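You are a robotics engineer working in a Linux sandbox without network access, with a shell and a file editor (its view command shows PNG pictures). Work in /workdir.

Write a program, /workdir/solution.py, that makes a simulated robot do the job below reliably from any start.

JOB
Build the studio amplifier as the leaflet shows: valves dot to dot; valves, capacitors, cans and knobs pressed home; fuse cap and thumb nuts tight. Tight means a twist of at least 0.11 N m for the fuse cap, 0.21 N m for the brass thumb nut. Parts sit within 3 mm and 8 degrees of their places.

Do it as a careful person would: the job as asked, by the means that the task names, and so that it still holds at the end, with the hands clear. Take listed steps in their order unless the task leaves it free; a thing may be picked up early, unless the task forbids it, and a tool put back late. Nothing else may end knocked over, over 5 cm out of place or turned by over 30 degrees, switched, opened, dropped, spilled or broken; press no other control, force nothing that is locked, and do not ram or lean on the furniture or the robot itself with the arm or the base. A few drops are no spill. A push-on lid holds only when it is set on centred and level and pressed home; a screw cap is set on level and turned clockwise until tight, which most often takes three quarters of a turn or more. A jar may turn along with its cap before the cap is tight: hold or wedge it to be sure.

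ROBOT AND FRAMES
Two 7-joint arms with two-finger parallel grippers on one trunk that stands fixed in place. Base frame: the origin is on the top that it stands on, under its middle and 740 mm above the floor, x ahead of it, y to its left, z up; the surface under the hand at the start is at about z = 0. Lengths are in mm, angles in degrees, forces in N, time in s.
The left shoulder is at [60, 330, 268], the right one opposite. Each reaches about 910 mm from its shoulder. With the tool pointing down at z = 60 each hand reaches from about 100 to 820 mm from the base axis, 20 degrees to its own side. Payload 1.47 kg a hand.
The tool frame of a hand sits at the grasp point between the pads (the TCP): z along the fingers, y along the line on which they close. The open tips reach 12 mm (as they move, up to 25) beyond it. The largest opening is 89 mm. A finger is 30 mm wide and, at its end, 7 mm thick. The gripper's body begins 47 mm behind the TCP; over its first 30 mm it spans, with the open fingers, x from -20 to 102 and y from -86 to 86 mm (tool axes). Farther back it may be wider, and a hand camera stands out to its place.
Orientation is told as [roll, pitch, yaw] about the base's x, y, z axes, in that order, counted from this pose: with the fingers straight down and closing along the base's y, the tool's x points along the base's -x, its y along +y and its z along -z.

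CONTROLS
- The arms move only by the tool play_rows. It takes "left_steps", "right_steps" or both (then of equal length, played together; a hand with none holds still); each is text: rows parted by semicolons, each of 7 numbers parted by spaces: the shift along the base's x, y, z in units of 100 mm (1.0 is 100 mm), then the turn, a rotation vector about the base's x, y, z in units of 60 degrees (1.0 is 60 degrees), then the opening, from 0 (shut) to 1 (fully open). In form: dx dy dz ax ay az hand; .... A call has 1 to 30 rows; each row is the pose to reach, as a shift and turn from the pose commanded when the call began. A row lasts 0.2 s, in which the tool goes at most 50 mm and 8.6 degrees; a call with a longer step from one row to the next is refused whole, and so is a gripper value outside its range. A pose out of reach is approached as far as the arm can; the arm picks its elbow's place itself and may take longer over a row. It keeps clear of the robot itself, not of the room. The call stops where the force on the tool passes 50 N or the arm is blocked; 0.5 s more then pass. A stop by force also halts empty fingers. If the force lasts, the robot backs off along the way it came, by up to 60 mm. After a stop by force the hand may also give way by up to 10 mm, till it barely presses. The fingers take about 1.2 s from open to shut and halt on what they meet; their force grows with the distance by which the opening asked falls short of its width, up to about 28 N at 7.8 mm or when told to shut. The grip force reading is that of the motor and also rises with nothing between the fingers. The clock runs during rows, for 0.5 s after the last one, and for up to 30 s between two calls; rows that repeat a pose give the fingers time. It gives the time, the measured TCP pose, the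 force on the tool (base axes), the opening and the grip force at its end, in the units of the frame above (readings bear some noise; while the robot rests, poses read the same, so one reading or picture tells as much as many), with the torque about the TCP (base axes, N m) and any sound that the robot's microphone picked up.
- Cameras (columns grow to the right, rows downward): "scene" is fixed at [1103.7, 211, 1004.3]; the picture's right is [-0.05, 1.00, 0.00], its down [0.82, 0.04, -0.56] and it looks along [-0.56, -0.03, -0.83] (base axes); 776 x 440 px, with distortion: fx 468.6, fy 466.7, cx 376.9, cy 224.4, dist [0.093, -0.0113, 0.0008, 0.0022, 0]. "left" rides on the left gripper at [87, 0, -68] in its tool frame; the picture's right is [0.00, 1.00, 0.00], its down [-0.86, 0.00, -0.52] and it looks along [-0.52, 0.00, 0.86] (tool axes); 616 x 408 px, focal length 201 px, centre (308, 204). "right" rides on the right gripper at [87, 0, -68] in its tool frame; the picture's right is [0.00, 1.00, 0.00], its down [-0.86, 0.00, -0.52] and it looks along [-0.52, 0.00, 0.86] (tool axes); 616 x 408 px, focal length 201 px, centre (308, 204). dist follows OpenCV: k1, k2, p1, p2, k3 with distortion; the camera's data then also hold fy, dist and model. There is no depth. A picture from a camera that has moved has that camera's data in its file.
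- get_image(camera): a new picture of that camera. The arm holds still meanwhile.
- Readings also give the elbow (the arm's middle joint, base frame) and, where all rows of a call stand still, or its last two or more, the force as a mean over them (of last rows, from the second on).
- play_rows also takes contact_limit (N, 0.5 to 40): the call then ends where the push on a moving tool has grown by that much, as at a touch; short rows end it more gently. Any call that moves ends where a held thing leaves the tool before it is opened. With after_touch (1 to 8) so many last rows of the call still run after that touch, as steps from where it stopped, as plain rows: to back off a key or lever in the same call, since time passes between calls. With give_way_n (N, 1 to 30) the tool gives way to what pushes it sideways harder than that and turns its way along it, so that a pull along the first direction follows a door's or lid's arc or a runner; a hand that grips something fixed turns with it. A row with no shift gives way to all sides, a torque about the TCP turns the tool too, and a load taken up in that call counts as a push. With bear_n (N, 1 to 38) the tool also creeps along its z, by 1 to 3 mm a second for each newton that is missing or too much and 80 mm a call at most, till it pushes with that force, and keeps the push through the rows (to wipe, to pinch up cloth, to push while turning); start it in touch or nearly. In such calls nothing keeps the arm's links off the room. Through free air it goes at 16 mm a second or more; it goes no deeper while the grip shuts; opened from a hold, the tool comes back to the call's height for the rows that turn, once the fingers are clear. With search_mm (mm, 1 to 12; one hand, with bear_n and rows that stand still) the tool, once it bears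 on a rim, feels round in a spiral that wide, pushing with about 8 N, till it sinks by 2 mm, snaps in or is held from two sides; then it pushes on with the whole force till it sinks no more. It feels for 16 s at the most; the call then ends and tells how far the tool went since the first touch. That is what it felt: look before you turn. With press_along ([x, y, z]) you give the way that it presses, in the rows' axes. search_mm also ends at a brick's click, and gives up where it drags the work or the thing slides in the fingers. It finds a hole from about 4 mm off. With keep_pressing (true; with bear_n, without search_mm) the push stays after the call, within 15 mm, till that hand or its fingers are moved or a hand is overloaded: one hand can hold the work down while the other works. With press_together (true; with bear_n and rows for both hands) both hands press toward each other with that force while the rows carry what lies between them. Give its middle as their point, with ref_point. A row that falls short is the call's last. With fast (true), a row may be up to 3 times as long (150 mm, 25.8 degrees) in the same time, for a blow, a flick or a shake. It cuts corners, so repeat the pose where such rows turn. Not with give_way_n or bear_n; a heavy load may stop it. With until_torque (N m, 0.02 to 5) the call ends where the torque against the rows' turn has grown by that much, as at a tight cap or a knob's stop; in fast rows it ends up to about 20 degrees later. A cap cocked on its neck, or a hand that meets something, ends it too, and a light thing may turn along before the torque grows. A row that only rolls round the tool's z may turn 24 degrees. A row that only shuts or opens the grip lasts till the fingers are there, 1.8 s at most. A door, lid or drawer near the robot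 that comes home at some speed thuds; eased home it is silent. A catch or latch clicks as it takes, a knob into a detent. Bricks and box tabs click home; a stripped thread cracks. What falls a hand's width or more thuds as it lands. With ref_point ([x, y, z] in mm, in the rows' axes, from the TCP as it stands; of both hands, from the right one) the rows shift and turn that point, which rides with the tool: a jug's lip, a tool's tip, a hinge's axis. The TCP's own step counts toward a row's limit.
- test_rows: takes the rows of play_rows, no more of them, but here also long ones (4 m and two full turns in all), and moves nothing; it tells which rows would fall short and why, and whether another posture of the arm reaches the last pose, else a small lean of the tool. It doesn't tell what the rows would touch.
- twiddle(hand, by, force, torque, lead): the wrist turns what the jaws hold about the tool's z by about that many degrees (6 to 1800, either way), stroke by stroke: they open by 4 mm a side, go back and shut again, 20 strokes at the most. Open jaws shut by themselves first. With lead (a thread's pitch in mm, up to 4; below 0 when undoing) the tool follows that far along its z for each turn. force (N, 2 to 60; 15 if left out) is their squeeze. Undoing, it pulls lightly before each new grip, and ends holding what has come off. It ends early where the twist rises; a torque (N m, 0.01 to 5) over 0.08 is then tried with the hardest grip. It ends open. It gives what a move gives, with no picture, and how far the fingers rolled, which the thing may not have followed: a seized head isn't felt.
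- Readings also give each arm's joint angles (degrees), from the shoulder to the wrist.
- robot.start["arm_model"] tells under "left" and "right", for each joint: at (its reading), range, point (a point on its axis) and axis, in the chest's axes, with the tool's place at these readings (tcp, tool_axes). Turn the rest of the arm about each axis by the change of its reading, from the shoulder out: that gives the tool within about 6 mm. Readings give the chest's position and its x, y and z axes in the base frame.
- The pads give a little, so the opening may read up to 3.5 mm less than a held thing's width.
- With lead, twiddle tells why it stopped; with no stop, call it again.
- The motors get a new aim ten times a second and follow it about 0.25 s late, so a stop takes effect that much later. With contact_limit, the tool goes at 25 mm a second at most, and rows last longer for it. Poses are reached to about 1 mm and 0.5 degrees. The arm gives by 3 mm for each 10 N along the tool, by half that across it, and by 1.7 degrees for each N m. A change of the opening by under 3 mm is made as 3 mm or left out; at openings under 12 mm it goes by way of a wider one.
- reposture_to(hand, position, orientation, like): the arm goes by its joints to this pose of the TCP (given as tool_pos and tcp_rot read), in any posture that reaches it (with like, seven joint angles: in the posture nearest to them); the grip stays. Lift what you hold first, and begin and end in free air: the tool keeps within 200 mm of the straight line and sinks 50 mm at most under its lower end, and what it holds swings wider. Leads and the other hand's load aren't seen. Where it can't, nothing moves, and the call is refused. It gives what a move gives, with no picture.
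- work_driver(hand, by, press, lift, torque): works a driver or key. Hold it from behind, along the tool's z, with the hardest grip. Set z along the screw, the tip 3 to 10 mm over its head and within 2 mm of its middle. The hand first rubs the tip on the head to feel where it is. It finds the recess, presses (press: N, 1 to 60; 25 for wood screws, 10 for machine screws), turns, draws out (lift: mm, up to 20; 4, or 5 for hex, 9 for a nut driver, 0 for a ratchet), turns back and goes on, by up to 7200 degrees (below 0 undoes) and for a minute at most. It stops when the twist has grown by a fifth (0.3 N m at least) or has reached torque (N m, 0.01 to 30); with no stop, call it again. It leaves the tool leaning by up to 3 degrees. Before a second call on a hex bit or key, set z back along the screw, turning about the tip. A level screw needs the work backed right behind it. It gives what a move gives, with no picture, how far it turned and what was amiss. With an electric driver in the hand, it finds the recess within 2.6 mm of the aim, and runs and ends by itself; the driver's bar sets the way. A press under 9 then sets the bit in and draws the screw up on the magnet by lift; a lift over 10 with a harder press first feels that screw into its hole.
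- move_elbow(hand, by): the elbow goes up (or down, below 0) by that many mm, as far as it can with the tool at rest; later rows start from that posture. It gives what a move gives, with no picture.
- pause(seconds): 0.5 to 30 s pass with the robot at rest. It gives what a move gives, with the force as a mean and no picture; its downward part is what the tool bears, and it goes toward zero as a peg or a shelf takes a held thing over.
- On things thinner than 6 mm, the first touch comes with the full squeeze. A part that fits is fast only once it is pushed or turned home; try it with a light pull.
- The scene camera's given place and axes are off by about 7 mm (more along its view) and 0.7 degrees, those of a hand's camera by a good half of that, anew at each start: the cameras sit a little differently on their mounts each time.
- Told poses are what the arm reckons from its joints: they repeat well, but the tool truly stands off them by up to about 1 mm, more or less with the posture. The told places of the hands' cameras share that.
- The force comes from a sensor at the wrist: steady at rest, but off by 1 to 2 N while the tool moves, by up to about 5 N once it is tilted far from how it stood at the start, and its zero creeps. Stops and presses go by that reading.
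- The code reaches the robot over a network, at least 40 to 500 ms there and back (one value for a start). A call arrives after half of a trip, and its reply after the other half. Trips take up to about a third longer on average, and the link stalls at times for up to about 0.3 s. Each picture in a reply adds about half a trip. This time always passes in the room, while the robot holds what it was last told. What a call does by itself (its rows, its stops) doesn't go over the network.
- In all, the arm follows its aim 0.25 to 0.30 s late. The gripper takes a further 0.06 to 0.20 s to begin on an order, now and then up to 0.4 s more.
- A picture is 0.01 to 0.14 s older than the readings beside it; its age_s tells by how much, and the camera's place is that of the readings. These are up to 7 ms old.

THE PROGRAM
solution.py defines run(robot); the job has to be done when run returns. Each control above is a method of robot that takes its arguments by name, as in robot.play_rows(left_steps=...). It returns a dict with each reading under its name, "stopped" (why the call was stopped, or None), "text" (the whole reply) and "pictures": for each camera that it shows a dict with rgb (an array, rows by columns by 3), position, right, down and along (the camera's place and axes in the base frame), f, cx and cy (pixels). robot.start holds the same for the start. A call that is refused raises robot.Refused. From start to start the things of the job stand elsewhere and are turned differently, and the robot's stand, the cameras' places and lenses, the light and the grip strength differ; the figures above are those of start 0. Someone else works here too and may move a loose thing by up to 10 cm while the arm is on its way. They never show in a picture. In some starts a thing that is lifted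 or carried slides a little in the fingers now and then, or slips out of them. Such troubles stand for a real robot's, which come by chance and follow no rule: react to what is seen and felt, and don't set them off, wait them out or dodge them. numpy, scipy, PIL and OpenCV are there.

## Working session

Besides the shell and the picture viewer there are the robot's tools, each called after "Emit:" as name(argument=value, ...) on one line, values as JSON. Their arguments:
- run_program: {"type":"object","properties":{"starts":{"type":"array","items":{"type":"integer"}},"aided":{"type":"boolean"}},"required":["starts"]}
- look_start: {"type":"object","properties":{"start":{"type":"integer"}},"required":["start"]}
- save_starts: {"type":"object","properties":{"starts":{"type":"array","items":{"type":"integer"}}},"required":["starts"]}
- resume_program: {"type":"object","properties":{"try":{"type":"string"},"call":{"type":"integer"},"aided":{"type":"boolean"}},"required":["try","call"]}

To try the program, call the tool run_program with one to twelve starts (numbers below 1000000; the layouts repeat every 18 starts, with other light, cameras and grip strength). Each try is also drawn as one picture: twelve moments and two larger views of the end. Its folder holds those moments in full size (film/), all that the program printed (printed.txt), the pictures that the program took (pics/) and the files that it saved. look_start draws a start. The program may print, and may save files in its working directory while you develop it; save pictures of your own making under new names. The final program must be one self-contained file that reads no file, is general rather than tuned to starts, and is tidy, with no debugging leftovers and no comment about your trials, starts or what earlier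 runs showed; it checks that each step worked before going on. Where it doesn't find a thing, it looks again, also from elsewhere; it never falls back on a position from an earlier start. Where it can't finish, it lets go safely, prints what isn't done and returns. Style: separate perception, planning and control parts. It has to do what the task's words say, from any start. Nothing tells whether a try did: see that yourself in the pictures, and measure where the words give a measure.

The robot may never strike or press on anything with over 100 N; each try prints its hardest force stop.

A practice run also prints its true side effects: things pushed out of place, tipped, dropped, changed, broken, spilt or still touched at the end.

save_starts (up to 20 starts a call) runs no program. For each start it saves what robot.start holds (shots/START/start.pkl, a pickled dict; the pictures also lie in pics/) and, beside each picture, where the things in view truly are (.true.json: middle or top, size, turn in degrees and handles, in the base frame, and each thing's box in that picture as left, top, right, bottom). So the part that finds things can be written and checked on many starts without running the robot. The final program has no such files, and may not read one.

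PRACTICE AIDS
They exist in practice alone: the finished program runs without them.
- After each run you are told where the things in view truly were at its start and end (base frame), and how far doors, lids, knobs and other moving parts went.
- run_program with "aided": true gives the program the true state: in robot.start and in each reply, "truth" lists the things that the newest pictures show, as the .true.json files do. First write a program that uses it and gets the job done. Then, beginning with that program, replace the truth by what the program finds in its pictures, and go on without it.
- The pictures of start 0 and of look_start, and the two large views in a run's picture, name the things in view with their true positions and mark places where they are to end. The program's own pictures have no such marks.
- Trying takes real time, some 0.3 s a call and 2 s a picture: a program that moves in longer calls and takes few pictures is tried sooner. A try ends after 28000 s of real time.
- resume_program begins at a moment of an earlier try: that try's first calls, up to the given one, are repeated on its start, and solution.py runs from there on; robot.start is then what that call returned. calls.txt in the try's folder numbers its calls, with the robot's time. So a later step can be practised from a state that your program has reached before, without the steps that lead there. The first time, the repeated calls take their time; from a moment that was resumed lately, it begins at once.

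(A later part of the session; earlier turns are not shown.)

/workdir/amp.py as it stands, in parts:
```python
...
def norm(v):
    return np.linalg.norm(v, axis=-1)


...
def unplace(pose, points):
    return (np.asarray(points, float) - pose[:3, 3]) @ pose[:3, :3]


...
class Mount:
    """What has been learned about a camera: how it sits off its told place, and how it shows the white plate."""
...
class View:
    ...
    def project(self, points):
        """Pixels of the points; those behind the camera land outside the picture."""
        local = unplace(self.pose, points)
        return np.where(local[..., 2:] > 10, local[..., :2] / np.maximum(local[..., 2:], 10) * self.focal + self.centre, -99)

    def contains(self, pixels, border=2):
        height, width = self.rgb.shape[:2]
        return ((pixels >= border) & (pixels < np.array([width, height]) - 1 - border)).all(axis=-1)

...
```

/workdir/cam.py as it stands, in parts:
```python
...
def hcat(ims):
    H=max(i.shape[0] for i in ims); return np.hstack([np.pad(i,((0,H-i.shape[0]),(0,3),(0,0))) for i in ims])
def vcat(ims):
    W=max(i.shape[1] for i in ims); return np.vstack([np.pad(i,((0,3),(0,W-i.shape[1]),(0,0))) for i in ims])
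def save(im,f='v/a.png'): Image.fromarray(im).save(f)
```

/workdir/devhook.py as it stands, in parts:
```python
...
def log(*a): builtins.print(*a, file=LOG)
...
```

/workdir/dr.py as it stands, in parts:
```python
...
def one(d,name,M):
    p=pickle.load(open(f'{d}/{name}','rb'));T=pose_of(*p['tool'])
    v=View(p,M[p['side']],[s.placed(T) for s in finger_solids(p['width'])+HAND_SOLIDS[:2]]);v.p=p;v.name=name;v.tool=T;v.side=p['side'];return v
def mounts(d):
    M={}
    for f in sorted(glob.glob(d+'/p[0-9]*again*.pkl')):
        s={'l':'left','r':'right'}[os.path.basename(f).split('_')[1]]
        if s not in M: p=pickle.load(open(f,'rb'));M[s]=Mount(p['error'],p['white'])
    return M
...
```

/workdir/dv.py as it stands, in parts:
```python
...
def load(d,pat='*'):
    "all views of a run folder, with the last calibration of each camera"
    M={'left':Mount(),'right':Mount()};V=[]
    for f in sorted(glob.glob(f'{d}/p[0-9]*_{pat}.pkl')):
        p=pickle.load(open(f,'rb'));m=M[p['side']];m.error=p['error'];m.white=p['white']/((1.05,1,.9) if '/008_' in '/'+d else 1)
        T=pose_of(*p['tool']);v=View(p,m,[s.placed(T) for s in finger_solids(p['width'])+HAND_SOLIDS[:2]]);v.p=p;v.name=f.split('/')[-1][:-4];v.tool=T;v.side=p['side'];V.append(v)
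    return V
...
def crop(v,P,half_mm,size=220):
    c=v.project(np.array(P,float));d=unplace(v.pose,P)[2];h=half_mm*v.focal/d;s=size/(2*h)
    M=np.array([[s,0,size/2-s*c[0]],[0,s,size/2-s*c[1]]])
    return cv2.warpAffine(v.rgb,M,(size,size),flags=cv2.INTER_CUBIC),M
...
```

```bash
cd /workdir && cat src/35_parts.py; cat dr.py | head -70
```

```text
class Curve:
    """A smooth surface of revolution, given by (radius, height) pairs from the bottom up."""

    def __init__(self, *profile, brighter=+1):
        profile = np.array(profile, float)
        self.profile, self.brighter = profile, brighter
        run = np.r_[0, np.cumsum(norm(np.diff(profile, axis=0)))]
        at = np.linspace(0, run[-1], int(run[-1] / 2.5) + 2)
        rings = np.stack([np.interp(at, run, column) for column in profile.T], axis=1)
        slope = unit(np.gradient(rings, axis=0))[:, None, :, None]
        out = spokes(np.arange(0, 360, 10))
        self.points = rings[:, None, :1] * out + rings[:, None, 1:] * Z
        self.normals = slope[:, :, 1] * out - slope[:, :, 0] * Z

    def contour(self, eye):
        """Where the surface turns away from an eye."""
        table = np.dstack([np.sum(self.normals * (eye - self.points), axis=-1), self.points, self.normals])
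        found = []
        for a, b in ((table[:-1], table[1:]), (table, np.roll(table, 1, axis=1))):
            crossing = a[..., 0] * b[..., 0] < 0
            a, b = a[crossing], b[crossing]
            found.append(a + (b - a) * (a[:, :1] / (a[:, :1] - b[:, :1])))
        points, normals = np.split(np.concatenate(found)[:, 1:], 2, axis=1)
        return Edges(points, unit(np.cross(normals, points - eye)), np.stack([normals] * 2, axis=1),
                     self.brighter * normals)


def dome(radius, height, top):
    return [(radius * np.cos(a), height + (top - height) * np.sin(a)) for a in np.linspace(0, 1.45, 8)]


def top_rim(radius, height):
    return Edges.circle((0, 0, height), radius, faces=((0, 1), (1, 0)), spacing=2.5)


def bottom_rim(radius, height, brighter=+1):
    return Edges.circle((0, 0, height), radius, brighter, faces=((0, -1), (1, 0)), spacing=2.5)


def waist(radius, height):
    return Edges.circle((0, 0, height), radius, faces=((1, 0), (1, 0)), spacing=2.5)


def disc(radius, height, brighter=0, x=0):
    return Edges.circle((x, 0, height), radius, brighter, spacing=2.0)


def underside(radius, height, brighter=0):
    return Edges.circle((0, 0, height), radius, brighter, faces=((0, -1), (0, -1)), spacing=1.5)


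@dataclass
class Mark:
    """What tells which way round a part is: points that show lighter than some others beside them."""
    light: np.ndarray
    dark: np.ndarray
    normal: np.ndarray
    least_contrast: float
    band: tuple              # the heights between which the part's outline lies near the mark

    @property
    def face(self):
        return ("foot", "side", "top")[int(self.normal[2]) + 1]


def dot(radius):
    """The white dot on a valve's base."""
    def patch(*sizes):
        flat = np.concatenate([size * spokes(np.arange(0, 360, 30)) for size in sizes])
        return radius * spokes(np.degrees(flat[:, 0] / radius) - 90) + (29.6 + flat[:, 1:2]) * Z

    return Mark(patch(1.2, 2.8), patch(6, 7), -Y, 0.12, (14, 42))


def beside(points, shift):
    return np.vstack([points + shift, points - shift])


POINTER_LINE = np.array([(0, y, 18.45) for y in np.arange(3.5, 8.1, 0.75)])
POINTER = Mark(beside(POINTER_LINE, 1.8 * X), POINTER_LINE, Z, 0.03, (17, 19))
PIN_LINES = beside(np.arange(0, 10)[:, None] * Z, 6 * X)
PINS = Mark(PIN_LINES, np.vstack([beside(PIN_LINES, 3 * X), beside(PIN_LINES, 3 * Y)]), -Z, 0.08, (12, 30))


@dataclass(eq=False)
class Kind:
    """A sort of part. Its frame has its origin at its foot, z along its axis and a valve's dot toward -y."""
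    name: str
    solids: list
    curves: list
    rims: list
    cues: list               # (point, colour): what pictures show there; the first one is searched for
    shows: float             # the least share of its outline that a close picture of it shows
    sunk: float = 0.0        # how deep it stands in a tray's hole
    mark: Mark = None
    vague_cues: list = None  # cues that show however it lies, but tell it only from what has not changed

    @cached_property
    def height(self):
        return max(solid.top for solid in self.solids)

    @cached_property
    def radius(self):
        return max(solid.half[1] for solid in self.solids)

    @property
    def width(self):
        return 2 * self.radius

    def radius_at(self, heights):
        """The radius of its smooth sides, and zero where there are none."""
        return np.max([np.interp(heights, *curve.profile.T[::-1], left=0, right=0) for curve in self.curves], axis=0)

    def marked_on(self, *faces):
        return self.mark is not None and self.mark.face in faces

    @property
    def keyed(self):
        """Whether its socket takes it only the right way round."""
        return self.marked_on("side", "foot")

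    @property
    def invertible(self):
        """Whether it can stand on its head, and is then the wrong way up."""
        return self not in (FUSE, GUARD) and not self.marked_on("side")

    def around(self, point, margin):
        """Points round a point of its axis, this far outside the part."""
        reach = np.max([solid.half for solid in self.solids], axis=0) + margin
        return point + np.maximum(reach, 0) * spokes([0, 90, 180, 270])

    def hull(self, margin):
        rings = [self.around(share * self.height * Z, margin) for share in (0.4, 0.75)]
        return np.vstack([*rings, -margin * Z, (self.height + margin) * Z])

    def outline(self, eye):
        return Edges.join([rim.facing(eye) for rim in self.rims] + [curve.contour(eye) for curve in self.curves])


def stack(*steps):
    """Cylinders on one another, each as (radius, top), from the foot up."""
    return [Solid.cylinder(0, 0, bottom, top, radius)
            for bottom, (radius, top) in zip([0] + [top for _, top in steps], steps)]


def on_axis(*cues):
    return [(height * Z, colour) for height, colour in cues]


KNOB = Kind("knob", stack((13, 18)), [Curve((12.5, 0), (12.5, 15))],
            [bottom_rim(12.6, 0.6), disc(9.2, 17.9, -1), underside(3, 0, +1)],
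            on_axis((5, "dim"), (18, "brass")), 0.38, mark=POINTER)
FUSE = Kind("fuse", stack((5, 38)), [Curve((4.8, 0), (4.8, 37), brighter=0)],
            [top_rim(4.8, 37.6), bottom_rim(4.8, 0.5, 0)],
            on_axis((35, "detail"), (26, "detail"), (17, "detail")), 0.24, sunk=15)
CAP = Kind("fuse cap", stack((12.7, 26)), [Curve((12.4, 0), (12.4, 25))],
           [top_rim(12.4, 25.6), bottom_rim(12.4, 0.5, 0), underside(9, 0, +1)],
           on_axis((13, "red"), (3, "red"), (23, "red")), 0.36)
CAPACITOR = Kind("capacitor", stack((9, 13), (16.5, 85)), [Curve((15.7, 18), (15.7, 84))],
                 [top_rim(15.9, 84), disc(13.2, 85), bottom_rim(16.2, 14.3)],
                 on_axis((48, "blue"), (30, "blue"), (66, "blue"), (13, "dark")), 0.36, sunk=13, mark=PINS)
DRIVER = Kind("driver valve", stack((9, 14), (14.5, 38), (13.5, 80)),
              [Curve((14.1, 15), (14.1, 38)), Curve((13.4, 38), *dome(13.5, 68, 80.4))],
              [bottom_rim(14.2, 15), top_rim(14.4, 38.3), waist(12.8, 41.2), disc(9.8, 69.5), disc(11.8, 75)],
              on_axis((26, "dark"), (48, "dim"), (58, "dim"), (72, "detail")), 0.25, sunk=14, mark=dot(14.0))
CAN = Kind("shield can", stack((21.8, 74)), [Curve((20.7, 0), (20.7, 74), brighter=0)],
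           [top_rim(20.9, 74), disc(7.7, 74, +1), bottom_rim(20.8, 0.6, 0), underside(18.8, 0, +1)],
           [(74 * Z, "dark"), *((74 * Z + 15 * out, "metal") for out in spokes([0, 90, 180, 270]))], 0.31,
           vague_cues=on_axis((37, "metal"), (10, "metal"), (64, "metal")))
OUTPUT = Kind("output valve", stack((9, 14), (16.5, 45), (22.5, 98), (15, 117)),
              [Curve((16.4, 15), (16.4, 39)),
               Curve((15, 39), (16.8, 50), (20.8, 66), (22.6, 79), (20.9, 88), (15.6, 98), *dome(14.3, 104, 118))],
              [bottom_rim(16.4, 15), top_rim(16.3, 39.4), waist(15, 42.5), disc(12, 97.8), disc(12.8, 111.8)],
              on_axis((26, "brown"), (58, "dim"), (76, "dim"), (108, "detail")), 0.23, sunk=14, mark=dot(16.5))
RECTIFIER = Kind("rectifier valve", stack((9, 14), (16.5, 39), (18, 107)),
                 [Curve((16.4, 15), (16.4, 39)), Curve((15.2, 39), (18.1, 47), *dome(18, 91, 108))],
                 [bottom_rim(16.4, 15), top_rim(16.2, 39.5), waist(15.5, 41), disc(12, 90.8), disc(15.5, 101)],
                 on_axis((26, "red"), (58, "dim"), (74, "dim"), (98, "detail")), 0.23, sunk=14, mark=dot(16.5))
GUARD = Kind("valve guard", [Solid.box((-116, -28, 0), (116, 28, 21))], [],
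             [Edges.rectangle(116, 28, 21, faces=((0, 1), (1, 0)), spacing=4),
              *(disc(3.6, 21, x=x) for x, _ in POSTS)],
             [(np.array([x, y, 18.0]), "dim") for x in (0, -110, 110) for y in (0, -20, 20)], 0.4)
NUT = Kind("thumb nut", stack((14.3, 16)), [Curve((14, 7), (14, 15), brighter=0)],
           [top_rim(13.8, 15.5), bottom_rim(13.9, 7, 0), disc(3, 15.9, +1), underside(3, 0, +1), underside(6.5, 0)],
           [(13 * Z, "brass"), *((16 * Z + 9 * out, "brass") for out in spokes([0, 90, 180, 270]))], 0.22)

STOCK = {VALVE_TRAY: [CAPACITOR, DRIVER, OUTPUT] * 2 + [RECTIFIER],
         SMALL_TRAY: [KNOB] * 3 + [FUSE, CAP, GUARD] + [CAN, NUT] * 2}

from dv import *
import os
KN={k.name:k for k in HANDLING}
def one(d,name,M):
    p=pickle.load(open(f'{d}/{name}','rb'));T=pose_of(*p['tool'])
    v=View(p,M[p['side']],[s.placed(T) for s in finger_solids(p['width'])+HAND_SOLIDS[:2]]);v.p=p;v.name=name;v.tool=T;v.side=p['side'];return v
def mounts(d):
    M={}
    for f in sorted(glob.glob(d+'/p[0-9]*again*.pkl')):
        s={'l':'left','r':'right'}[os.path.basename(f).split('_')[1]]
        if s not in M: p=pickle.load(open(f,'rb'));M[s]=Mount(p['error'],p['white'])
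    return M
def bench_of(p):
    b=Bench()
    for top,holes,pose in p['fixtures']:
        if top>30: b.chassis=CHASSIS.at(pose)
        else: m=VALVE_TRAY if holes else SMALL_TRAY;b.trays[m]=m.at(pose)
    b.loose=[Part(KN[k],P) for k,P in p['loose']];b.fitted=[Part(KN[k],P) for k,P in p['fitted']]
    return b
def sets():
    for f in sorted(glob.glob('/workdir/runs/013_*/again*.pkl')):
        yield os.path.dirname(f),pickle.load(open(f,'rb')),f[-6:-4]
def again_views(d,A,M):
    V=[]
    for a,b in A['pairs']:
        v=one(d,a,M);v.earlier=one(d,b,M);V.append(v)
    return V
def drops():
    for d in sorted(glob.glob('/workdir/runs/013_*')):
        if os.path.exists(d+'/drops.pkl'):
            M=mounts(d)
            for i,r in enumerate(pickle.load(open(d+'/drops.pkl','rb'))):
                r.update(d=d,id=f'{d[-2:]}.{i}',M=M,K=KN[r['kind']]);yield r
def closeups(r): return [one(r['d'],n,r['M']) for n in r['views']]
LAB=pickle.load(open('/workdir/labels.pkl','rb')) if os.path.exists('/workdir/labels.pkl') else {}
def links(d):
    st=pickle.load(open(d+'/start.pkl','rb'))
    return {s:Linkage(st['arm_model'][s],np.array(st['chest position'])) for s in SHOULDERS}
def free_socket(K,b):
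    for k,at in STEPS:
        if k is K and not any(q.kind is K and norm(q.pose[:2,3]-at)<5 for q in b.fitted): return socket_for(K,at,b)
def home_links(K,b,L):
    home=nearest_side(b.tray_of(K).pose[:3,3]);return {s:L[s] for s in sorted(L,key=lambda s:s!=home)}
def say(g,so):
    if not g: return 'NONE'
    return f"{g.side[0]} pitch{angle_between(g.grip[:3,2],-Z):.0f} cost{g.cost:.0f} "+('socket' if g.place is so else 'stand' if g.place.axes[2,2]>.5 else 'lie')
def say(g,so,K=None):
    if not g: return 'NONE'
    if not hasattr(g,'grip'): return f'SHOVE {g}'
    s=f"{g.side[0]} pitch{angle_between(g.grip[:3,2],-Z):.0f} open{g.opening:.0f} cost{g.cost:.0f} "
    return s+('socket' if g.place is so else f'tilt{angle_between(g.place.axes[:,2],Z):.0f} seat{g.place.seat:.0f} at{np.round(g.place.pose(0)[:2,3])}')+(' endwise' if abs(g.grip[2,1])>.7 else '')
def plot(b,q,extra=(),half=110,size=300):
    c=q.middle;g=np.linspace(-half,half,size);P=np.stack(np.meshgrid(c[0]+g,c[1]-g),-1);P=np.dstack([P,np.zeros((size,size))])
    def height(S):
        h=np.zeros((size,size))
        for s in S:
            if norm(s.pose[:2,3]-c[:2])<half*1.5+norm(s.half): h=np.maximum(h,np.nan_to_num(1e5*(1-s.entry(np.r_[c[:2],1e5],P)),neginf=0))
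        return h
    h=height(b.obstacles(without=q));im=np.dstack([255-np.clip(h*1.3,0,230)]*3).astype(np.uint8)
    im[height(q.solids)>0]=(255,80,80)
    for S,col in extra: m=height(S)>0;im[m]=im[m]//2+np.array(col)//2
    return np.ascontiguousarray(im)
```

```bash
cd /workdir && cat > hl.sh <<'E'
#!/bin/bash
# hl.sh RUN FROMPATTERN N [nth] : high-level log
grep -vE '^  (#|pic)' runs/$1/log.txt | awk -v p="$2" -v n=${4:-1} '$0~p{c++} c>=n' | head -${3:-30} | sed -e 's/  */ /g; s/\[ /[/g; s/ \]/]/g; s/array//g; s/\. / /g; s/\.\]/]/g; s/, /,/g; s/ ,/,/g' | cut -c1-${5:-170}
E
chmod +x hl.sh; ./hl.sh 014_start99 "STEP fuse" 24; echo; ./hl.sh 014_start99 "STEP driver" 22; sed -n 70,120p dr.py
```

```text
STEP fuse (140,-68) cpu60
GRASP fuse left from tilt0 [779.1 385 24] spin30 pitch10 cost3.3 open24 socket
CONFIRM fuse True 0.41 e[-1.2 1.5 -0] yaw179.6 tilt0.0/0 mark -
DROP fuse
!! Setback: the fuse slipped out of the fingers.
RECOVER
STOCK [([605.3,231.3,217.4]),([777.8,385.5,24])] ['fuse']
SEARCH 20 cpu22 [('fuse',0.35,([664.2,284.9,20,0,0])),('fuse',0.27,([778.8,384.1,5,0,0])),('fuse',0.23,([658.8,280.2,20,0,0]))]
EXAMINE fuse True 0.37 e[-0.5 -0.1 -15] yaw-122.4 tilt0.0/0 [663.5 283.9 20 -136.4 0] mark -
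STOCK () []
STEP fuse (140,-68) cpu89
GRASP fuse left from tilt0 [663.5 283.9 39] spin-70 pitch0 cost0.0 open24 socket
CONFIRM fuse True 0.24 e[-0.9 -0.3 -15] yaw-122.4 tilt0.0/0 mark -
LOAD fuse True 0.48 slid1 e[-8.1 3.6 -14.3] yaw-122.3 tilt4.5/0 mark - in tool [-9.1 -0.3 49.6] [4.7 0.1 -56.8]
LINEUP True 0.76 n509 e[-1.4 0.3] yaw-0.17
LOAD fuse True 0.45 slid0 e[-7.4 3.9 -14.7] yaw-121.9 tilt1.0/5 mark - in tool [-10.1 -0.2 49.1] [5.4 0.2 -56.7]
LINEUP True 0.64 n319 e[-2.8 -0.3] yaw-0.19
RESULT fuse True
STEP capacitor (34,68) cpu90
EXAMINE capacitor True 0.52 e[-0.1 1.1 1] yaw89.4 tilt91.1/90 [261.2 -282.3 17.8 -155.6 91.1] mark -
!! Setback: no capacitor can be got at.
RECOVER
STOCK () []
EXAMINE capacitor True 0.56 e[-0.3 1 0.9] yaw89.5 tilt91.0/90 [261 -282.5 17.7 -155.5 91] mark -

STEP driver valve (-70,-68) cpu134
EXAMINE driver valve True 0.48 e[-0.9 0.8 -0] yaw-1.8 tilt0.0/0 [386.1 -152.2 0 -136.8 0] mark -178.9
GRASP driver valve right from tilt0 [386.1 -152.2 40] spin70 pitch0 cost1.5 open43 socket
CONFIRM driver valve True 0.53 e[-0.5 1.2 -0] yaw-1.8 tilt0.0/0 mark 1.0
DROP driver valve
!! Setback: the driver valve slipped out of the fingers.
RECOVER
STOCK [([402.2,-60.3,237.8]),([386.5,-151.8,40])] ['driver valve']
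SEARCH 20 cpu38 [('driver valve',0.23,([366.7,-104.7,17.3,-57.8,90.4])),('driver valve',0.14,([602.9,431.9,49.5,44,88.7])),('driver valve',0.12,([609.1,437.8,48.3,-120,70
EXAMINE driver valve False 0.24 e[-7.5 -6.4 3] yaw-78.0 tilt90.4/92 [366.7 -104.7 17.3 -47 90.4] mark -
EXAMINE driver valve False 0.20 e[285.3 527.9 36.4] yaw11.5 tilt88.7/92 [602.9 431.9 49.5 42.5 88.7] mark -
EXAMINE driver valve False 0.15 e[242.6 474.4 47.6] yaw-152.1 tilt70.6/92 [609.1 437.8 48.3 -121.1 70.6] mark -
SEARCH 5 cpu8 [('driver valve',0.18,([365.8,-104.6,15.9,129.6,91.8]))]
EXAMINE driver valve False 0.24 e[-9.1 -6.9 0.6] yaw-76.8 tilt91.8/92 [365.8 -104.6 15.9 -45.8 91.8] mark -
STOCK () ['driver valve']
SEARCH 20 cpu36 [('driver valve',0.23,([309.1,-41.3,19.5,134.5,90.7])),('driver valve',0.14,([648.4,466.4,55.5,-133.4,85.7]))]
EXAMINE driver valve False 0.25 e[-11.6 -2.5 5] yaw100.0 tilt90.7/92 [309.1 -41.3 19.5 131 90.7] mark -
EXAMINE driver valve False 0.14 e[272.9 507.5 44.5] yaw-166.7 tilt85.7/92 [648.4 466.4 55.5 -135.7 85.7] mark -
STEP driver valve (-70,-68) cpu242
!! Setback: a driver valve is nowhere to be found.
RESULT driver valve False
STEP thumb nut (100,0) cpu242
```

```bash
cd /workdir && ./hl.sh 014_start91 "STEP fuse .140" 14; echo ...; ./hl.sh 014_start91 "STEP fuse cap" 22; echo; ./hl.sh 014_start92 "STEP knob" 20;  echo; ./hl.sh 014_start92 "STEP capac" 14;echo; ./hl.sh 014_start92 "STEP rect" 14; echo; ./hl.sh 014_start92 "STEP thumb" 14
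```

```text
STEP fuse (140,-68) cpu61
GRASP fuse left from tilt0 [783.6 370.9 24] spin-260 pitch10 cost3.4 open24 socket
CONFIRM fuse True 0.32 e[-0 -0.6 -0] yaw-0.0 tilt0.0/0 mark -
DROP fuse
!! Setback: the fuse slipped out of the fingers.
RECOVER
STOCK [([681.3,274.1,217]),([784,371.4,24])] ['fuse']
SEARCH 20 cpu19 [('fuse',0.57,([695.6,347,25.4,-170.9,90])),('fuse',0.27,([785.2,370,5,0,0])),('fuse',0.23,([674.1,207.6,20,0,0]))]
EXAMINE fuse True 0.49 e[-0.7 -1 -0.8] yaw-89.9 tilt90.0/90 [695.4 348.5 24.2 7.1 90] mark -
STOCK () []
STEP fuse (140,-68) cpu88
GRASP fuse left from tilt90 [714.3 351 24.2] spin45 pitch90 cost22.7 open45 to tilt90 seat4.7 [608.5 136.5]
CONFIRM fuse True 0.37 e[-1.2 -0.8 -0.7] yaw90.2 tilt90.1/90 mark -
LOAD fuse True 0.56 slid0 e[1 -0.7 -0.5] yaw-39.7 tilt89.7/91 mark - in tool [-0.1 19.2 23] [-0.1 -57 -0.1]
...
STEP fuse cap (140,-68) cpu221
GRASP fuse cap left from tilt0 [829.5 317.9 33] spin-170 pitch20 cost6.9 open39 socket
CONFIRM fuse cap True 0.61 e[-0.4 -0.9 0] yaw-0.0 tilt0.0/0 mark -
DROP fuse cap
!! Setback: the fuse cap slipped out of the fingers.
RECOVER
STOCK [([553.3,185.4,211.7]),([829.6,318.1,33])] ['fuse cap']
SEARCH 20 cpu17 []
SEARCH 5 cpu4 []
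STOCK () ['fuse cap']
!! time cap

STEP knob (40,-68) cpu57
EXAMINE knob True 0.60 e[0.4 0.4 0] yaw-1.2 tilt0.0/0 [750.4 300.4 20 36.8 0] mark 179.4
GRASP knob left from tilt0 [750.4 300.4 29] spin68 pitch0 cost0.1 open40 socket
CONFIRM knob True 0.71 e[0.5 -0.3 0] yaw-1.2 tilt0.0/0 mark 0.6
DROP knob
!! Setback: the knob slipped out of the fingers.
RECOVER
STOCK [([492.1,123,210.7]),([750.5,299.7,29])] ['knob']
SEARCH 20 cpu26 [('knob',0.38,([479.6,83.4,62.5,94.1,89.8]))]
EXAMINE knob True 0.62 e[1.1 -0.2 -0.3] yaw-87.9 tilt88.4/88 [479.9 84.2 61.5 122.1 88.4] mark -
STOCK () []
STEP knob (40,-68) cpu91
GRASP knob left from tilt88 [475.1 91.8 61.7] spin-180 pitch80 cost29.4 open40 to tilt20 seat27.6 [753.6 304.5]
CONFIRM knob True 0.68 e[1.6 -0.5 -0.4] yaw-86.3 tilt89.1/88 mark -
LOAD knob True 0.83 slid0 e[0.6 0.4 -1.1] yaw1.4 tilt20.5/19 mark 23.8 in tool [-9.5 0.4 23.1] [56.2 -0.1 -9.5]
!! Setback: there is no room to put the knob in as it is held.
RECOVER
LOAD knob True 0.83 slid0 e[0.8 0.7 -1.6] yaw1.5 tilt20.6/19 mark -0.1 in tool [-9.3 0.7 22.8] [56.2 -0.1 -9.4]
 REFUSED reposture_to the robot refused a move: it found no way there; nothing moved
 REFUSED reposture_to the robot refused a move: it found no way there; nothing moved

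STEP capacitor (-22,68) cpu96
GRASP capacitor right from tilt0 [180 -145.9 49.5] spin-240 pitch0 cost0.0 open47 socket
CONFIRM capacitor True 0.76 e[0.5 -1.2 -0.5] yaw-0.0 tilt0.0/0 mark -0.9
DROP capacitor
!! Setback: the capacitor slipped out of the fingers.
RECOVER
STOCK [([200.5,-110,240.1]),([180.5,-146.2,49.5])] ['capacitor']
SEARCH 20 cpu31 [('capacitor',0.49,([192.8,-183.7,39.3,-124.1,93]))]
EXAMINE capacitor True 0.58 e[-0.3 -0.4 0.2] yaw90.7 tilt90.8/90 [192.4 -183.9 36.8 -141.3 90.8] mark -
STOCK () []
STEP capacitor (-22,68) cpu137
SHOVE capacitor right [276.3 -123.8 69] [253.6 -141.9 69]
EXAMINE capacitor True 0.53 e[10.3 6.5 -0.2] yaw-90.6 tilt89.1/90 [251.4 -138.2 35.2 36.4 89.1] mark -
SHOVE capacitor right [270.4 -134.4 53.5] [253.6 -146.9 53.5]

STEP rectifier valve (-62,0) cpu205
EXAMINE rectifier valve True 0.45 e[-0.2 -0.2 -0.5] yaw-0.1 tilt0.0/0 [129.8 76.8 0 -34.1 0] mark -79.0
GRASP rectifier valve right from tilt0 [129.8 76.8 53.5] spin-210 pitch0 cost6.3 open50 socket
CONFIRM rectifier valve True 0.55 e[-0 -0.6 -0.5] yaw-0.1 tilt0.0/0 mark None
DROP rectifier valve
!! Setback: the rectifier valve slipped out of the fingers.
RECOVER
STOCK [([236.4,99.4,251.9]),([130,76.4,53.5])] ['rectifier valve']
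SEARCH 20 cpu29 [('rectifier valve',0.37,([-67.6,105.3,18.6,-97.7,90.2])),('rectifier valve',0.11,([-27,98.2,32.9,91.6,88.7]))]
 REFUSED reposture_to the robot refused a move: it found no way there; nothing moved
 REFUSED reposture_to the robot refused a move: it found no way there; nothing moved
EXAMINE rectifier valve True 0.52 e[0.6 -2.3 -0.1] yaw86.1 tilt90.3/90 [-66.2 104.1 18.1 -103.9 90.3] mark -
STOCK () []
STEP rectifier valve (-62,0) cpu247

STEP thumb nut (-100,0) cpu274
GRASP thumb nut left from tilt0 [629.4 291.9 28] spin-120 pitch0 cost0.0 open43 socket
CONFIRM thumb nut True 0.58 at[629.5 291.6 20 -142.6 0] mark -
DROP thumb nut
!! Setback: the thumb nut slipped out of the fingers.
RECOVER
STOCK [([528.2,166.4,270.9]),([629.5,291.6,28])] ['thumb nut']
SEARCH 20 cpu23 [('thumb nut',0.68,([574.3,224.9,0,-180,0])),('thumb nut',0.16,([568.4,220.4,16.2,45.4,66.2])),('thumb nut',0.11,([713.6,264,51.5,-0.1,105.4]))]
!! time cap
```

```bash
cd /workdir && cat dv.py; ls runs/014_start91 | grep -v '^p[0-9]' ; grep -n "pic " runs/014_start91/log.txt | tail -30 | awk '{print $3}' | tr '\n' ' '
```

```text
from amp import *
STAND=MAST+COLUMNS
import pickle,glob,time,json,sys
from cam import hcat,vcat,save,grid
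np.set_printoptions(precision=2,suppress=True,linewidth=170)
def oldview(f,mount):
    p=pickle.load(open(f,'rb'));T=pose_of(*p['tool'])
    v=View(p,mount,[s.placed(T) for s in finger_solids(p['width'])+HAND_SOLIDS[:2]]);v.p=p;return v
def desc(T): return np.r_[T[:3,3],bearing(T[:3,0]),angle_between(T[:3,2],Z)]
def load(d,pat='*'):
    "all views of a run folder, with the last calibration of each camera"
    M={'left':Mount(),'right':Mount()};V=[]
    for f in sorted(glob.glob(f'{d}/p[0-9]*_{pat}.pkl')):
        p=pickle.load(open(f,'rb'));m=M[p['side']];m.error=p['error'];m.white=p['white']/((1.05,1,.9) if '/008_' in '/'+d else 1)
        T=pose_of(*p['tool']);v=View(p,m,[s.placed(T) for s in finger_solids(p['width'])+HAND_SOLIDS[:2]]);v.p=p;v.name=f.split('/')[-1][:-4];v.tool=T;v.side=p['side'];V.append(v)
    return V
def truth_of(v): return v.p['truth'] or []
def crop(v,P,half_mm,size=220):
    c=v.project(np.array(P,float));d=unplace(v.pose,P)[2];h=half_mm*v.focal/d;s=size/(2*h)
    M=np.array([[s,0,size/2-s*c[0]],[0,s,size/2-s*c[1]]])
    return cv2.warpAffine(v.rgb,M,(size,size),flags=cv2.INTER_CUBIC),M
def dots(im,M,px,col=(0,255,0)):
    for p in px@M[:,:2].T+M[:,2]:
        x,y=int(round(p[0])),int(round(p[1]))
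        if 0<=x<im.shape[1]-1 and 0<=y<im.shape[0]-1: im[y:y+2,x:x+2]=col
    return im
def target_of(v):
    "truth thing that a close-up was aimed at"
    tag=v.name.split('_')[2];c=[t for t in truth_of(v) if t['name'].replace(' ','')==tag]
    if not c: return None
    return min(c,key=lambda t:min(angle_between(np.array(t['centre'])-v.eye,v.pose[:3,2])*2,norm((np.array(t['centre'])-v.tool[:3,3])[:2])))
RUNS=sorted(glob.glob('/workdir/runs/008_*'))
KINDS={'can capacitor':CAPACITOR,'driver valve':DRIVER,'rectifier valve':RECTIFIER,'output valve':OUTPUT,'fluted knob':KNOB,'fuse cap':CAP,'shield can':CAN,'cartridge fuse':FUSE,'valve guard':GUARD,'nut':NUT}
def upright_pose(t): return pose_of((*t['centre'][:2],t['foot_top_z'][0]),turn(Z,t['yaw']))
def overlay(v,K,P,half=None,size=260,col=(0,255,0)):
    im,M=crop(v,place(P,(0,0,K.height/2)),half or max(K.height*.55,K.solids[0].half[0]*1.1)+10,size)
    return dots(im,M,v.project(place(P,K.outline(unplace(P,v.eye)).points)),col)
def with_nuts(tr):
    t=[t for t in tr if t['name']=='fuse cap'][0];T=pose_of(t['centre'],turn(Z,t['yaw']))
    return tr+[dict(name='nut',centre=place(T,q),yaw=t['yaw'],tilt=0,foot_top_z=[20,36],size=[28,28,16]) for q in((-160,70,-5),(-80,70,-5))]
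calls.txt
film
film.png
log.txt
pics
printed.txt
solution.py
start.pkl
p176_r_again.pkl p177_r_again.pkl p178_l_again.pkl p179_l_again.pkl p180_l_again.pkl p181_l_again.pkl p182_l_again.pkl p183_l_again.pkl p184_l_again.pkl p185_l_again.pkl p186_l_again.pkl p187_l_again.pkl p188_l_again.pkl p189_l_again.pkl p190_l_again.pkl p191_l_again.pkl p192_l_again.pkl p193_r_again.pkl p194_r_again.pkl p195_r_again.pkl p196_r_again.pkl p197_r_again.pkl p198_r_again.pkl p199_r_again.pkl p200_r_again.pkl p201_r_again.pkl p202_r_again.pkl p203_l_again.pkl p204_l_again.pkl p205_l_again.pkl 
```

```bash
cd /workdir && cat src/50_finding.py
```

```text
# ======================================================================================================================
# Perception: loose parts
# ======================================================================================================================

@dataclass(eq=False)
class Part:
    kind: Kind
    pose: np.ndarray
    score: float = 1.0
    examined: bool = False   # whether it has been looked at closely from all round
    oriented: bool = False   # whether it is known which way round it is
    failed: tuple = ()       # the grasps to which the hands found no way

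    @property
    def axis(self):
        return self.pose[:3, 2]

    @property
    def middle(self):
        return place(self.pose, self.kind.height / 2 * Z)

    @property
    def upright(self):
        return angle_between(self.axis, Z) < 6

    @property
    def doubtful(self):
        return not self.examined and (self.score < 0.22 or not self.upright)

    def doubt(self):
        """Takes note that it may not be as it was seen."""
        self.examined, self.score = False, 0.0

    @property
    def solids(self):
        return [solid.placed(self.pose) for solid in self.kind.solids]

    @property
    def span(self):
        """Its size between the pads, for a part that is given in a tool's frame."""
        return self.kind.height if abs(self.axis[1]) > 0.7 else self.kind.width

    def tried(self, side, grips):
        """Which of these grips are like one that has failed with this arm."""
        alike = np.zeros(len(grips), bool)
        for grasp in self.failed:
            alike |= (grasp.side == side) & (angle_between(grips[:, :3, 1:3].transpose(0, 2, 1), grasp.grip[:3, 1:3].T).max(axis=1) < 40)
        return alike

    def rested(self, level):
        """The part as it would come to stand or lie on a surface at this height."""
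        standing = abs(self.axis[2]) > 0.7
        axis = np.sign(self.axis[2]) * Z if standing else unit(self.axis * (1, 1, 0))
        middle = np.r_[self.middle[:2], level + (self.kind.height / 2 if standing else self.kind.radius)]
        return replace(self, pose=pose_of(middle - self.kind.height / 2 * axis, least_turn(self.axis, axis) @ self.pose[:3, :3]))

    def overlaps(self, solids):
        """Whether it would have to lie inside these solids."""
        kind = self.kind
        radius = min(kind.radius, (kind.height - kind.sunk) / 2, 14)
        core = np.linspace(kind.sunk + radius, kind.height - radius, 6)[:, None] * Z
        return clearance(solids, place(self.pose, core)).min() < radius - 5


class ColourVolume:
    """For every cell of a block of space, how far the views that see it agree on each colour."""
    CELL = 4.0

    def __init__(self, views, solids, centre, half_span):
        self.origin = np.r_[centre[:2] - half_span, -7.0]
        self.shape = np.r_[2 * np.broadcast_to(half_span, 2) // self.CELL, 42].astype(int)
        self.compared = any(view.changes.min() < 1 for view in views)
        depths = [ndimage.minimum_filter(view.depths(solids, 4), 2) for view in views]
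        self.agreement = np.zeros((self.shape.prod(), len(COLOURS)), np.uint8)
        for first in range(0, len(self.agreement), 50000):
            slab = np.arange(first, min(first + 50000, len(self.agreement)))
            self.agreement[slab] = self.poll(self.cells(slab).astype(np.float32), views, depths)

    def cells(self, indices):
        return self.origin + self.CELL * np.stack(np.unravel_index(indices, self.shape), axis=-1)

    @staticmethod
    def poll(cells, views, depths):
        votes, total = np.zeros((len(cells), len(COLOURS)), np.float32), np.full(len(cells), 0.6, np.float32)
        for view, depth in zip(views, depths):
            pose = view.pose.astype(np.float32)
            local = (cells - pose[:3, 3]) @ pose[:3, :3]
            pixels = local[:, :2] * (view.focal / np.maximum(local[:, 2:], 1)) + view.centre.astype(np.float32)
            seen = np.flatnonzero(view.contains(pixels) & (local[:, 2] > 60))
            seen = seen[view.read(depth, pixels[seen] / 4) > local[seen, 2] - 3]
            aslant = ramp(norm(cells[seen, :2] - pose[:2, 3]) / pose[2, 3], -0.1, 0.45)
            weight = aslant * np.minimum(1.1, 1.4 * view.focal / local[seen, 2]) ** 2
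            votes[seen] += view.read(view.colours, pixels[seen]) * weight[:, None]
            total[seen] += weight
        return np.rint(votes / total[:, None])

    def read(self, points, colour):
        cells = np.clip(np.rint((points - self.origin) / self.CELL).astype(int), 0, self.shape - 1)
        return self.agreement[np.ravel_multi_index(np.moveaxis(cells, -1, 0), self.shape), COLOURS.index(colour)] / 255

    def cues(self, kind):
        return self.compared and kind.vague_cues or kind.cues

    def likeness(self, kind, feet, axes):
        """How well a kind's colours show, and how well its shape matches what has changed, for parts at these places."""
        def at(points, colour):
            return self.read(feet[..., None, :] + points @ axes.T, colour).mean(axis=-1)

        cues, floor = self.cues(kind), 0.4 if self.compared else 0.1
        shown = np.exp(np.mean([np.log(at(point[None], colour) + floor) for point, colour in cues], axis=0)) - floor
        shape = (at(kind.hull(-5), "any") - 0.6 * at(kind.hull(8), "any")) / 0.4 if self.compared else 1
        return np.maximum(shown - 0.4 * at(kind.around(cues[0][0], 7), cues[0][1]), 0) * np.maximum(shape, 0)

    def guesses(self, kind, ways, count, ground):
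        """The likeliest distinct poses of a kind that rests in one of these ways."""
        point, colour = self.cues(kind)[0]
        columns = self.agreement[:, COLOURS.index(colour)].reshape(-1, self.shape[2]).max(axis=1)
        plan = self.cells(np.flatnonzero(columns > 0.15 * 255) * self.shape[2]) * (1, 1, 0)
        level, found = ground(plan), []
        for axes, height in ways:
            cues = plan + (level + height + (axes @ point)[2])[:, None] * Z
            feet = cues[(level + height >= 0) & (self.read(cues, colour) > 0.15)] - axes @ point
            scores = self.likeness(kind, feet, axes)
            best = np.argsort(-scores)[:3000 // len(ways) + 30]
            found += [Part(kind, pose_of(feet[i], axes), scores[i]) for i in best if scores[i] > 0.12]
        found.sort(key=lambda part: -part.score)
        ends = np.array([[part.pose[:3, 3], place(part.pose, self.cues(kind)[-1][0])] for part in found])
        chosen, free = [], np.ones(len(found), bool)
        while free.any() and len(chosen) < count:
            best = int(np.argmax(free))
            chosen.append(found[best])
            free &= norm(ends - ends[best]).max(axis=1) > min(16, 1.5 * kind.radius)
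        return chosen


def resting_ways(kind):
    """The axes and the height of the foot, in groups: a part stands (perhaps in a hole), stands on its head, lies,
    lies propped up, or leans."""
    def tilted(tilts, rises, step):
        return [(turn(Z, yaw) @ turn(Y, tilt), rise + kind.radius * np.sin(slant) - kind.height * min(np.cos(slant), 0))
                for tilt, slant in zip(tilts, np.radians(tilts)) for rise in rises for yaw in range(0, 360, step)]

    if kind is GUARD:
        return [[(turn(Z, yaw), 0) for yaw in range(0, 180, 4)]]
    groups = [[(np.eye(3), -sunk) for sunk in {0, kind.sunk}], tilted([90], [0], 10), tilted([73, 90, 107], [4, 16], 15)]
    if kind.height > 75:
        groups.append([(turn(Z, yaw) @ turn(Y, tilt), height)
                       for yaw in range(0, 360, 12) for tilt in (22, 34, 48, 66) for height in (3, 10)])
    if kind.invertible:
        groups.append(tilted([180], [0], 360))
    return groups


def plausibility(axis):
    """Parts mostly stand or lie, and seldom lean."""
    return 1.0 if axis[2] > 0.9999 else 0.9 if abs(axis[2]) < 0.15 else 0.8


def fit_resting(part, views, solids, doubt):
    """Fits a part's outline to the views, moving it only as it can move while it rests as it does."""
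    kind, pose = part.kind, part.pose
    if abs(part.axis[2]) > 0.9999:
        ways = freedom([doubt * X, doubt * Y], [doubt / 2 * Z] if kind is GUARD else [])
    elif abs(part.axis[2]) < 0.15:
        across = np.cross(Z, part.axis)
        ways = freedom([2 * doubt * part.axis, doubt * across, 0.7 * Z], [1.5 * doubt * Z, 1.5 * across],
                       part.middle - pose[:3, 3])
    else:
        ways = freedom(doubt * np.eye(3), 1.5 * doubt * pose[:3, :2].T, part.middle - pose[:3, 3])
    return fit_outline(kind.outline, pose, views, solids, ways, (8, 4, 3) if doubt > 2 else (5, 3))


def fit_part(part, views, solids, doubt, rivals=()):
    """The part, or that one of its rivals, whose outline fits the views best, scored by how much of it shows."""
    fits = [fit_resting(guess, views, solids, doubt) for guess in (part, *rivals)]
    fit = max(fits, key=lambda fit: (fit.support - part.kind.shows) * fit.count)
    return Part(part.kind, fit.pose, fit.support * fit.count / (fit.count + 10))


def fit_held(part, tool, pivot, view, solids):
    """A part in the fingers where it fits a view best, and whether it has slid between the pads or swung about them.
    A barrel-shaped bulb may also rock from pad to pad."""
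    (x, y, z), pivot = tool[:3, :3].T, pivot - part.pose[:3, 3]
    fits = []
    for slid, reaches in ((1, (5, 3)), (6, (18, 8, 4, 3))):
        rock = 1.2 * slid if part.kind is OUTPUT else 0.4
        ways = freedom([slid * x, 0.4 * y, slid * z], [1.4 * slid * y, rock * x, 0.4 * z], pivot)
        fits.append(fit_outline(part.kind.outline, part.pose, [view], solids, ways, reaches))
    slid = fits[1].support > 1.2 * fits[0].support
    return Part(part.kind, fits[slid].pose, fits[slid].support), slid


def variants(part):
    """Poses that are easily mistaken for that of a part."""
    kind = part.kind
    pivot = place(part.pose, kind.cues[0][0]) if kind.height > 75 else part.middle
    if abs(part.axis[2]) > 0.9999 or kind is FUSE:
        poses = [swung(part.pose, turn(part.pose[:3, 0], 180), part.middle)] * kind.invertible
    elif abs(part.axis[2]) < 0.4:
        poses = [swung(part.pose, turn(np.cross(Z, part.axis), angle), pivot) for angle in (0, 180)]
        poses = [shifted(pose, share * kind.height * part.axis) for pose in poses for share in (-0.25, -0.06, 0.06, 0.25)]
    else:
        poses = [swung(part.pose, turn(axis, 10), pivot) for axis in spokes(np.arange(0, 360, 60))]
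    return [Part(kind, pose) for pose in poses]


def find_parts(wanted, views, solids, centre, half_span, ground):
    """The parts that show within a square of the bench, as many of each kind as are wanted at the most."""
    volume = ColourVolume(views, solids, centre, half_span)

    def judge(guess):
        near = sorted(views, key=lambda view: norm(view.eye - guess.middle) + 1e4 * ~view.sees(guess.middle, solids))
        part = fit_part(guess, near[:5], solids, 3)
        if 0.97 < abs(part.axis[2]) < 0.9999:
            return Part(part.kind, part.pose, 0.0)
        likeness = volume.likeness(part.kind, part.pose[:3, 3], part.pose[:3, :3])
        part.score *= np.sqrt(likeness) * plausibility(part.axis) * (not part.overlaps(solids))
        return part

    candidates = []
    for kind in dict.fromkeys(wanted):
        for rank, ways in enumerate(resting_ways(kind)):
            count = (60 if kind is FUSE or volume.compared else 3 * wanted.count(kind) + 3) // (2 if rank else 1)
            parts = sorted(map(judge, volume.guesses(kind, ways, count, ground)), key=lambda part: -part.score)
            if rank:
                parts += [judge(guess) for part in parts[:2] if part.score > 0.08 for guess in variants(part)]
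            candidates += parts
    found, wanted = [], list(wanted)
    for part in sorted(candidates, key=lambda part: -part.score):
        if part.kind in wanted and part.score > 0.1 and not part.overlaps([s for other in found for s in other.solids]):
            wanted.remove(part.kind)
            found.append(part)
    return found


# ======================================================================================================================
# Perception: which way round a part is
# ======================================================================================================================

def mark_contrast(part, view, solids):
    """For each turn of the part about its axis, how plainly a view shows its mark there, and what that counts for."""
    mark = part.kind.mark

    def near_mark(eye):
        edges = part.kind.outline(eye)
        return edges.where((edges.points[:, 2] > mark.band[0]) & (edges.points[:, 2] < mark.band[1]))

    pose = fit_outline(near_mark, part.pose, [view], solids, freedom(1.5 * part.pose[:3, :2].T), (4, 3)).pose
    turns = Rotation.from_euler("z", np.arange(360)[:, None], degrees=True).as_matrix().transpose(0, 2, 1)
    light, dark = place(pose, mark.light @ turns), place(pose, mark.dark @ turns)
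    sight = view.eye - light.mean(axis=1)
    squareness = np.sum(unit(sight) * (mark.normal @ turns @ pose[:3, :3].T), axis=1)
    weight = ramp(squareness, 0.12, 0.6) * np.minimum(1, 170 / norm(sight)) ** 2 * view.sees(light.mean(axis=1), solids)
    return view.at(view.tones, light)[..., 0].mean(axis=1) - view.at(view.tones, dark)[..., 0].mean(axis=1), weight


def read_mark(part, views, solids, within=180):
    """By how much the part's frame has to turn about its axis to lie on its mark, or None if no mark shows."""
    contrasts, weights = zip(*(mark_contrast(part, view, solids) for view in views))
    plainness = np.sum(np.multiply(contrasts, weights), axis=0) / (np.sum(weights, axis=0) + 0.15)
    best = int(np.argmax(plainness * (np.abs(wrap(np.arange(360))) <= within)))
    if plainness[best] < part.kind.mark.least_contrast:
        return None
    hump = best + np.arange(-15, 16)
    return wrap(np.average(hump, weights=np.maximum(plainness[hump % 360] - 0.6 * plainness[best], 0)))
```

```bash
cd /workdir && cat > see.py <<'E'
from dr import *
def run_views(d,pat):
    M=mounts(d) or {}
    for f in sorted(glob.glob(d+'/p[0-9]*.pkl'))[::-1]:
        s={'l':'left','r':'right'}[os.path.basename(f).split('_')[1]]
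        if s not in M: p=pickle.load(open(f,'rb'));M[s]=Mount(p['error'],p['white'])
        if len(M)==2: break
    if isinstance(pat,str): names=[os.path.basename(f) for f in sorted(glob.glob(f'{d}/p{pat}*.pkl'))]
    else: names=[os.path.basename(glob.glob(f'{d}/p{n:03d}_*')[0]) for n in pat]
    return [one(d,n,M) for n in names]
def D(s,run='014'): return f'/workdir/runs/{run}_start{s}'
def best(V,P,n=3):
    P=np.array(P,float);V=[v for v in V if v.contains(v.project(P)[None])[0] and unplace(v.pose,P)[2]>0]
    return sorted(V,key=lambda v:norm(v.eye-P))[:n]
E
cat > t.py <<'E'
from see import *
rows=[]
for s,pat,P in ((91,range(176,206),(555,187,86)),(95,'*again',(144,60,30)),(99,'*examinedriver',(347,-69,14)),(93,'*examinefuse',(563,196,69))):
    V=run_views(D(s),pat)
    if s==95: V=V[-20:]
    if s==99: V=V[3:6]+V[12:15]
    ims=[crop(v,P,70,250)[0] for v in best(V,P,5)];rows.append(hcat(ims+[ims[0]*0]*(5-len(ims))))
save(vcat(rows))
E
export OMP_NUM_THREADS=1 OPENBLAS_NUM_THREADS=1; python3 t.py; ./hl.sh 014_start95 "STEP output" 22;  ./hl.sh 014_start93 "STEP fuse" 16
```

```text
STEP output valve (62,0) cpu173
EXAMINE output valve True 0.41 e[0.9 1.2 -0.5] yaw-0.6 tilt0.0/0 [232.9 -71.8 6 40.4 0] mark 0.1
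GRASP output valve right from tilt0 [232.9 -71.8 64.5] spin-20 pitch0 cost6.8 open59 socket
CONFIRM output valve True 0.49 e[0.4 1 -0.5] yaw-0.6 tilt0.0/0 mark None
DROP output valve
!! Setback: the output valve slipped out of the fingers.
RECOVER
STOCK [([282.6,-6.6,256.5]),([232.4,-72,64.5])] ['output valve']
SEARCH 20 cpu34 [('output valve',0.11,([166.9,8.4,41.8,109.1,89.7])),('output valve',0.11,([607.9,474.4,56.6,-135.3,88.2]))]
EXAMINE output valve False 0.17 e[1.7 3 12.1] yaw85.2 tilt89.7/109 [166.9 8.4 41.8 111.2 89.7] mark -
EXAMINE output valve False 0.07 e[421.4 374.3 28.4] yaw-162.7 tilt88.2/109 [607.9 474.4 56.6 -136.7 88.2] mark -
SEARCH 5 cpu5 [('output valve',0.13,([167.8,9.3,41.3,108.8,89.7]))]
EXAMINE output valve False 0.16 e[-0.8 2.4 11.6] yaw88.9 tilt89.7/109 [167.8 9.3 41.3 114.9 89.7] mark -
STOCK () ['output valve']
SEARCH 20 cpu33 [('output valve',0.11,([608.3,474.7,56.9,-135.6,88.7])),('output valve',0.11,([166.7,8.2,42.8,-69.3,90.5]))]
EXAMINE output valve False 0.07 e[421.9 374.4 28.2] yaw-162.5 tilt88.7/109 [608.3 474.7 56.9 -136.5 88.7] mark -
EXAMINE output valve False 0.16 e[1.7 2.8 12.3] yaw-95.0 tilt90.5/109 [166.7 8.2 42.8 -69 90.5] mark -
STEP output valve (62,0) cpu273
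!! Setback: a output valve is nowhere to be found.
RESULT output valve False
STEP thumb nut (-100,0) cpu273
GRASP thumb nut left from tilt0 [678.1 340.8 28] spin30 pitch0 cost0.0 open43 socket
STEP fuse (140,-68) cpu57
GRASP fuse left from tilt0 [730.2 401.5 24] spin-110 pitch0 cost0.0 open24 socket
CONFIRM fuse True 0.27 e[-0.1 0.6 -0] yaw179.8 tilt0.0/0 mark -
DROP fuse
!! Setback: the fuse slipped out of the fingers.
RECOVER
STOCK [([546.4,188.6,217.4]),([729.9,402.6,24])] ['fuse']
SEARCH 20 cpu16 [('fuse',0.23,([745.4,314.2,20,0,0])),('fuse',0.21,([675.1,218.6,20,0,0])),('fuse',0.19,([710.6,265.3,20,0,0]))]
EXAMINE fuse False 0.23 e[182.4 117.2 -29] yaw46.8 tilt0.0/145 [745.4 314.2 20 -126.2 0] mark -
EXAMINE fuse False 0.14 e[112.1 21.6 -29] yaw46.8 tilt0.0/145 [675.1 218.6 20 -126.2 0] mark -
EXAMINE fuse False 0.18 e[147.6 68.3 -29] yaw46.8 tilt0.0/145 [710.6 265.3 20 -126.2 0] mark -
SEARCH 5 cpu10 [('fuse',0.26,([477.5,76.5,54.2,-119.3,90])),('fuse',0.25,([579.6,178.4,54.7,-124.9,89.8])),('fuse',0.24,([675.1,219.4,20,0,0]))]
EXAMINE fuse True 0.31 e[-98 -133.3 -14.4] yaw38.5 tilt90.0/145 [478.4 77.2 53.6 -134.5 90] mark -
STOCK () []
STEP fuse (140,-68) cpu92
GRASP fuse left from tilt90 [465 63.7 53.6] spin-180 pitch90 cost8.8 open24 to tilt90 seat4.7 [513.4 45.4]
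```

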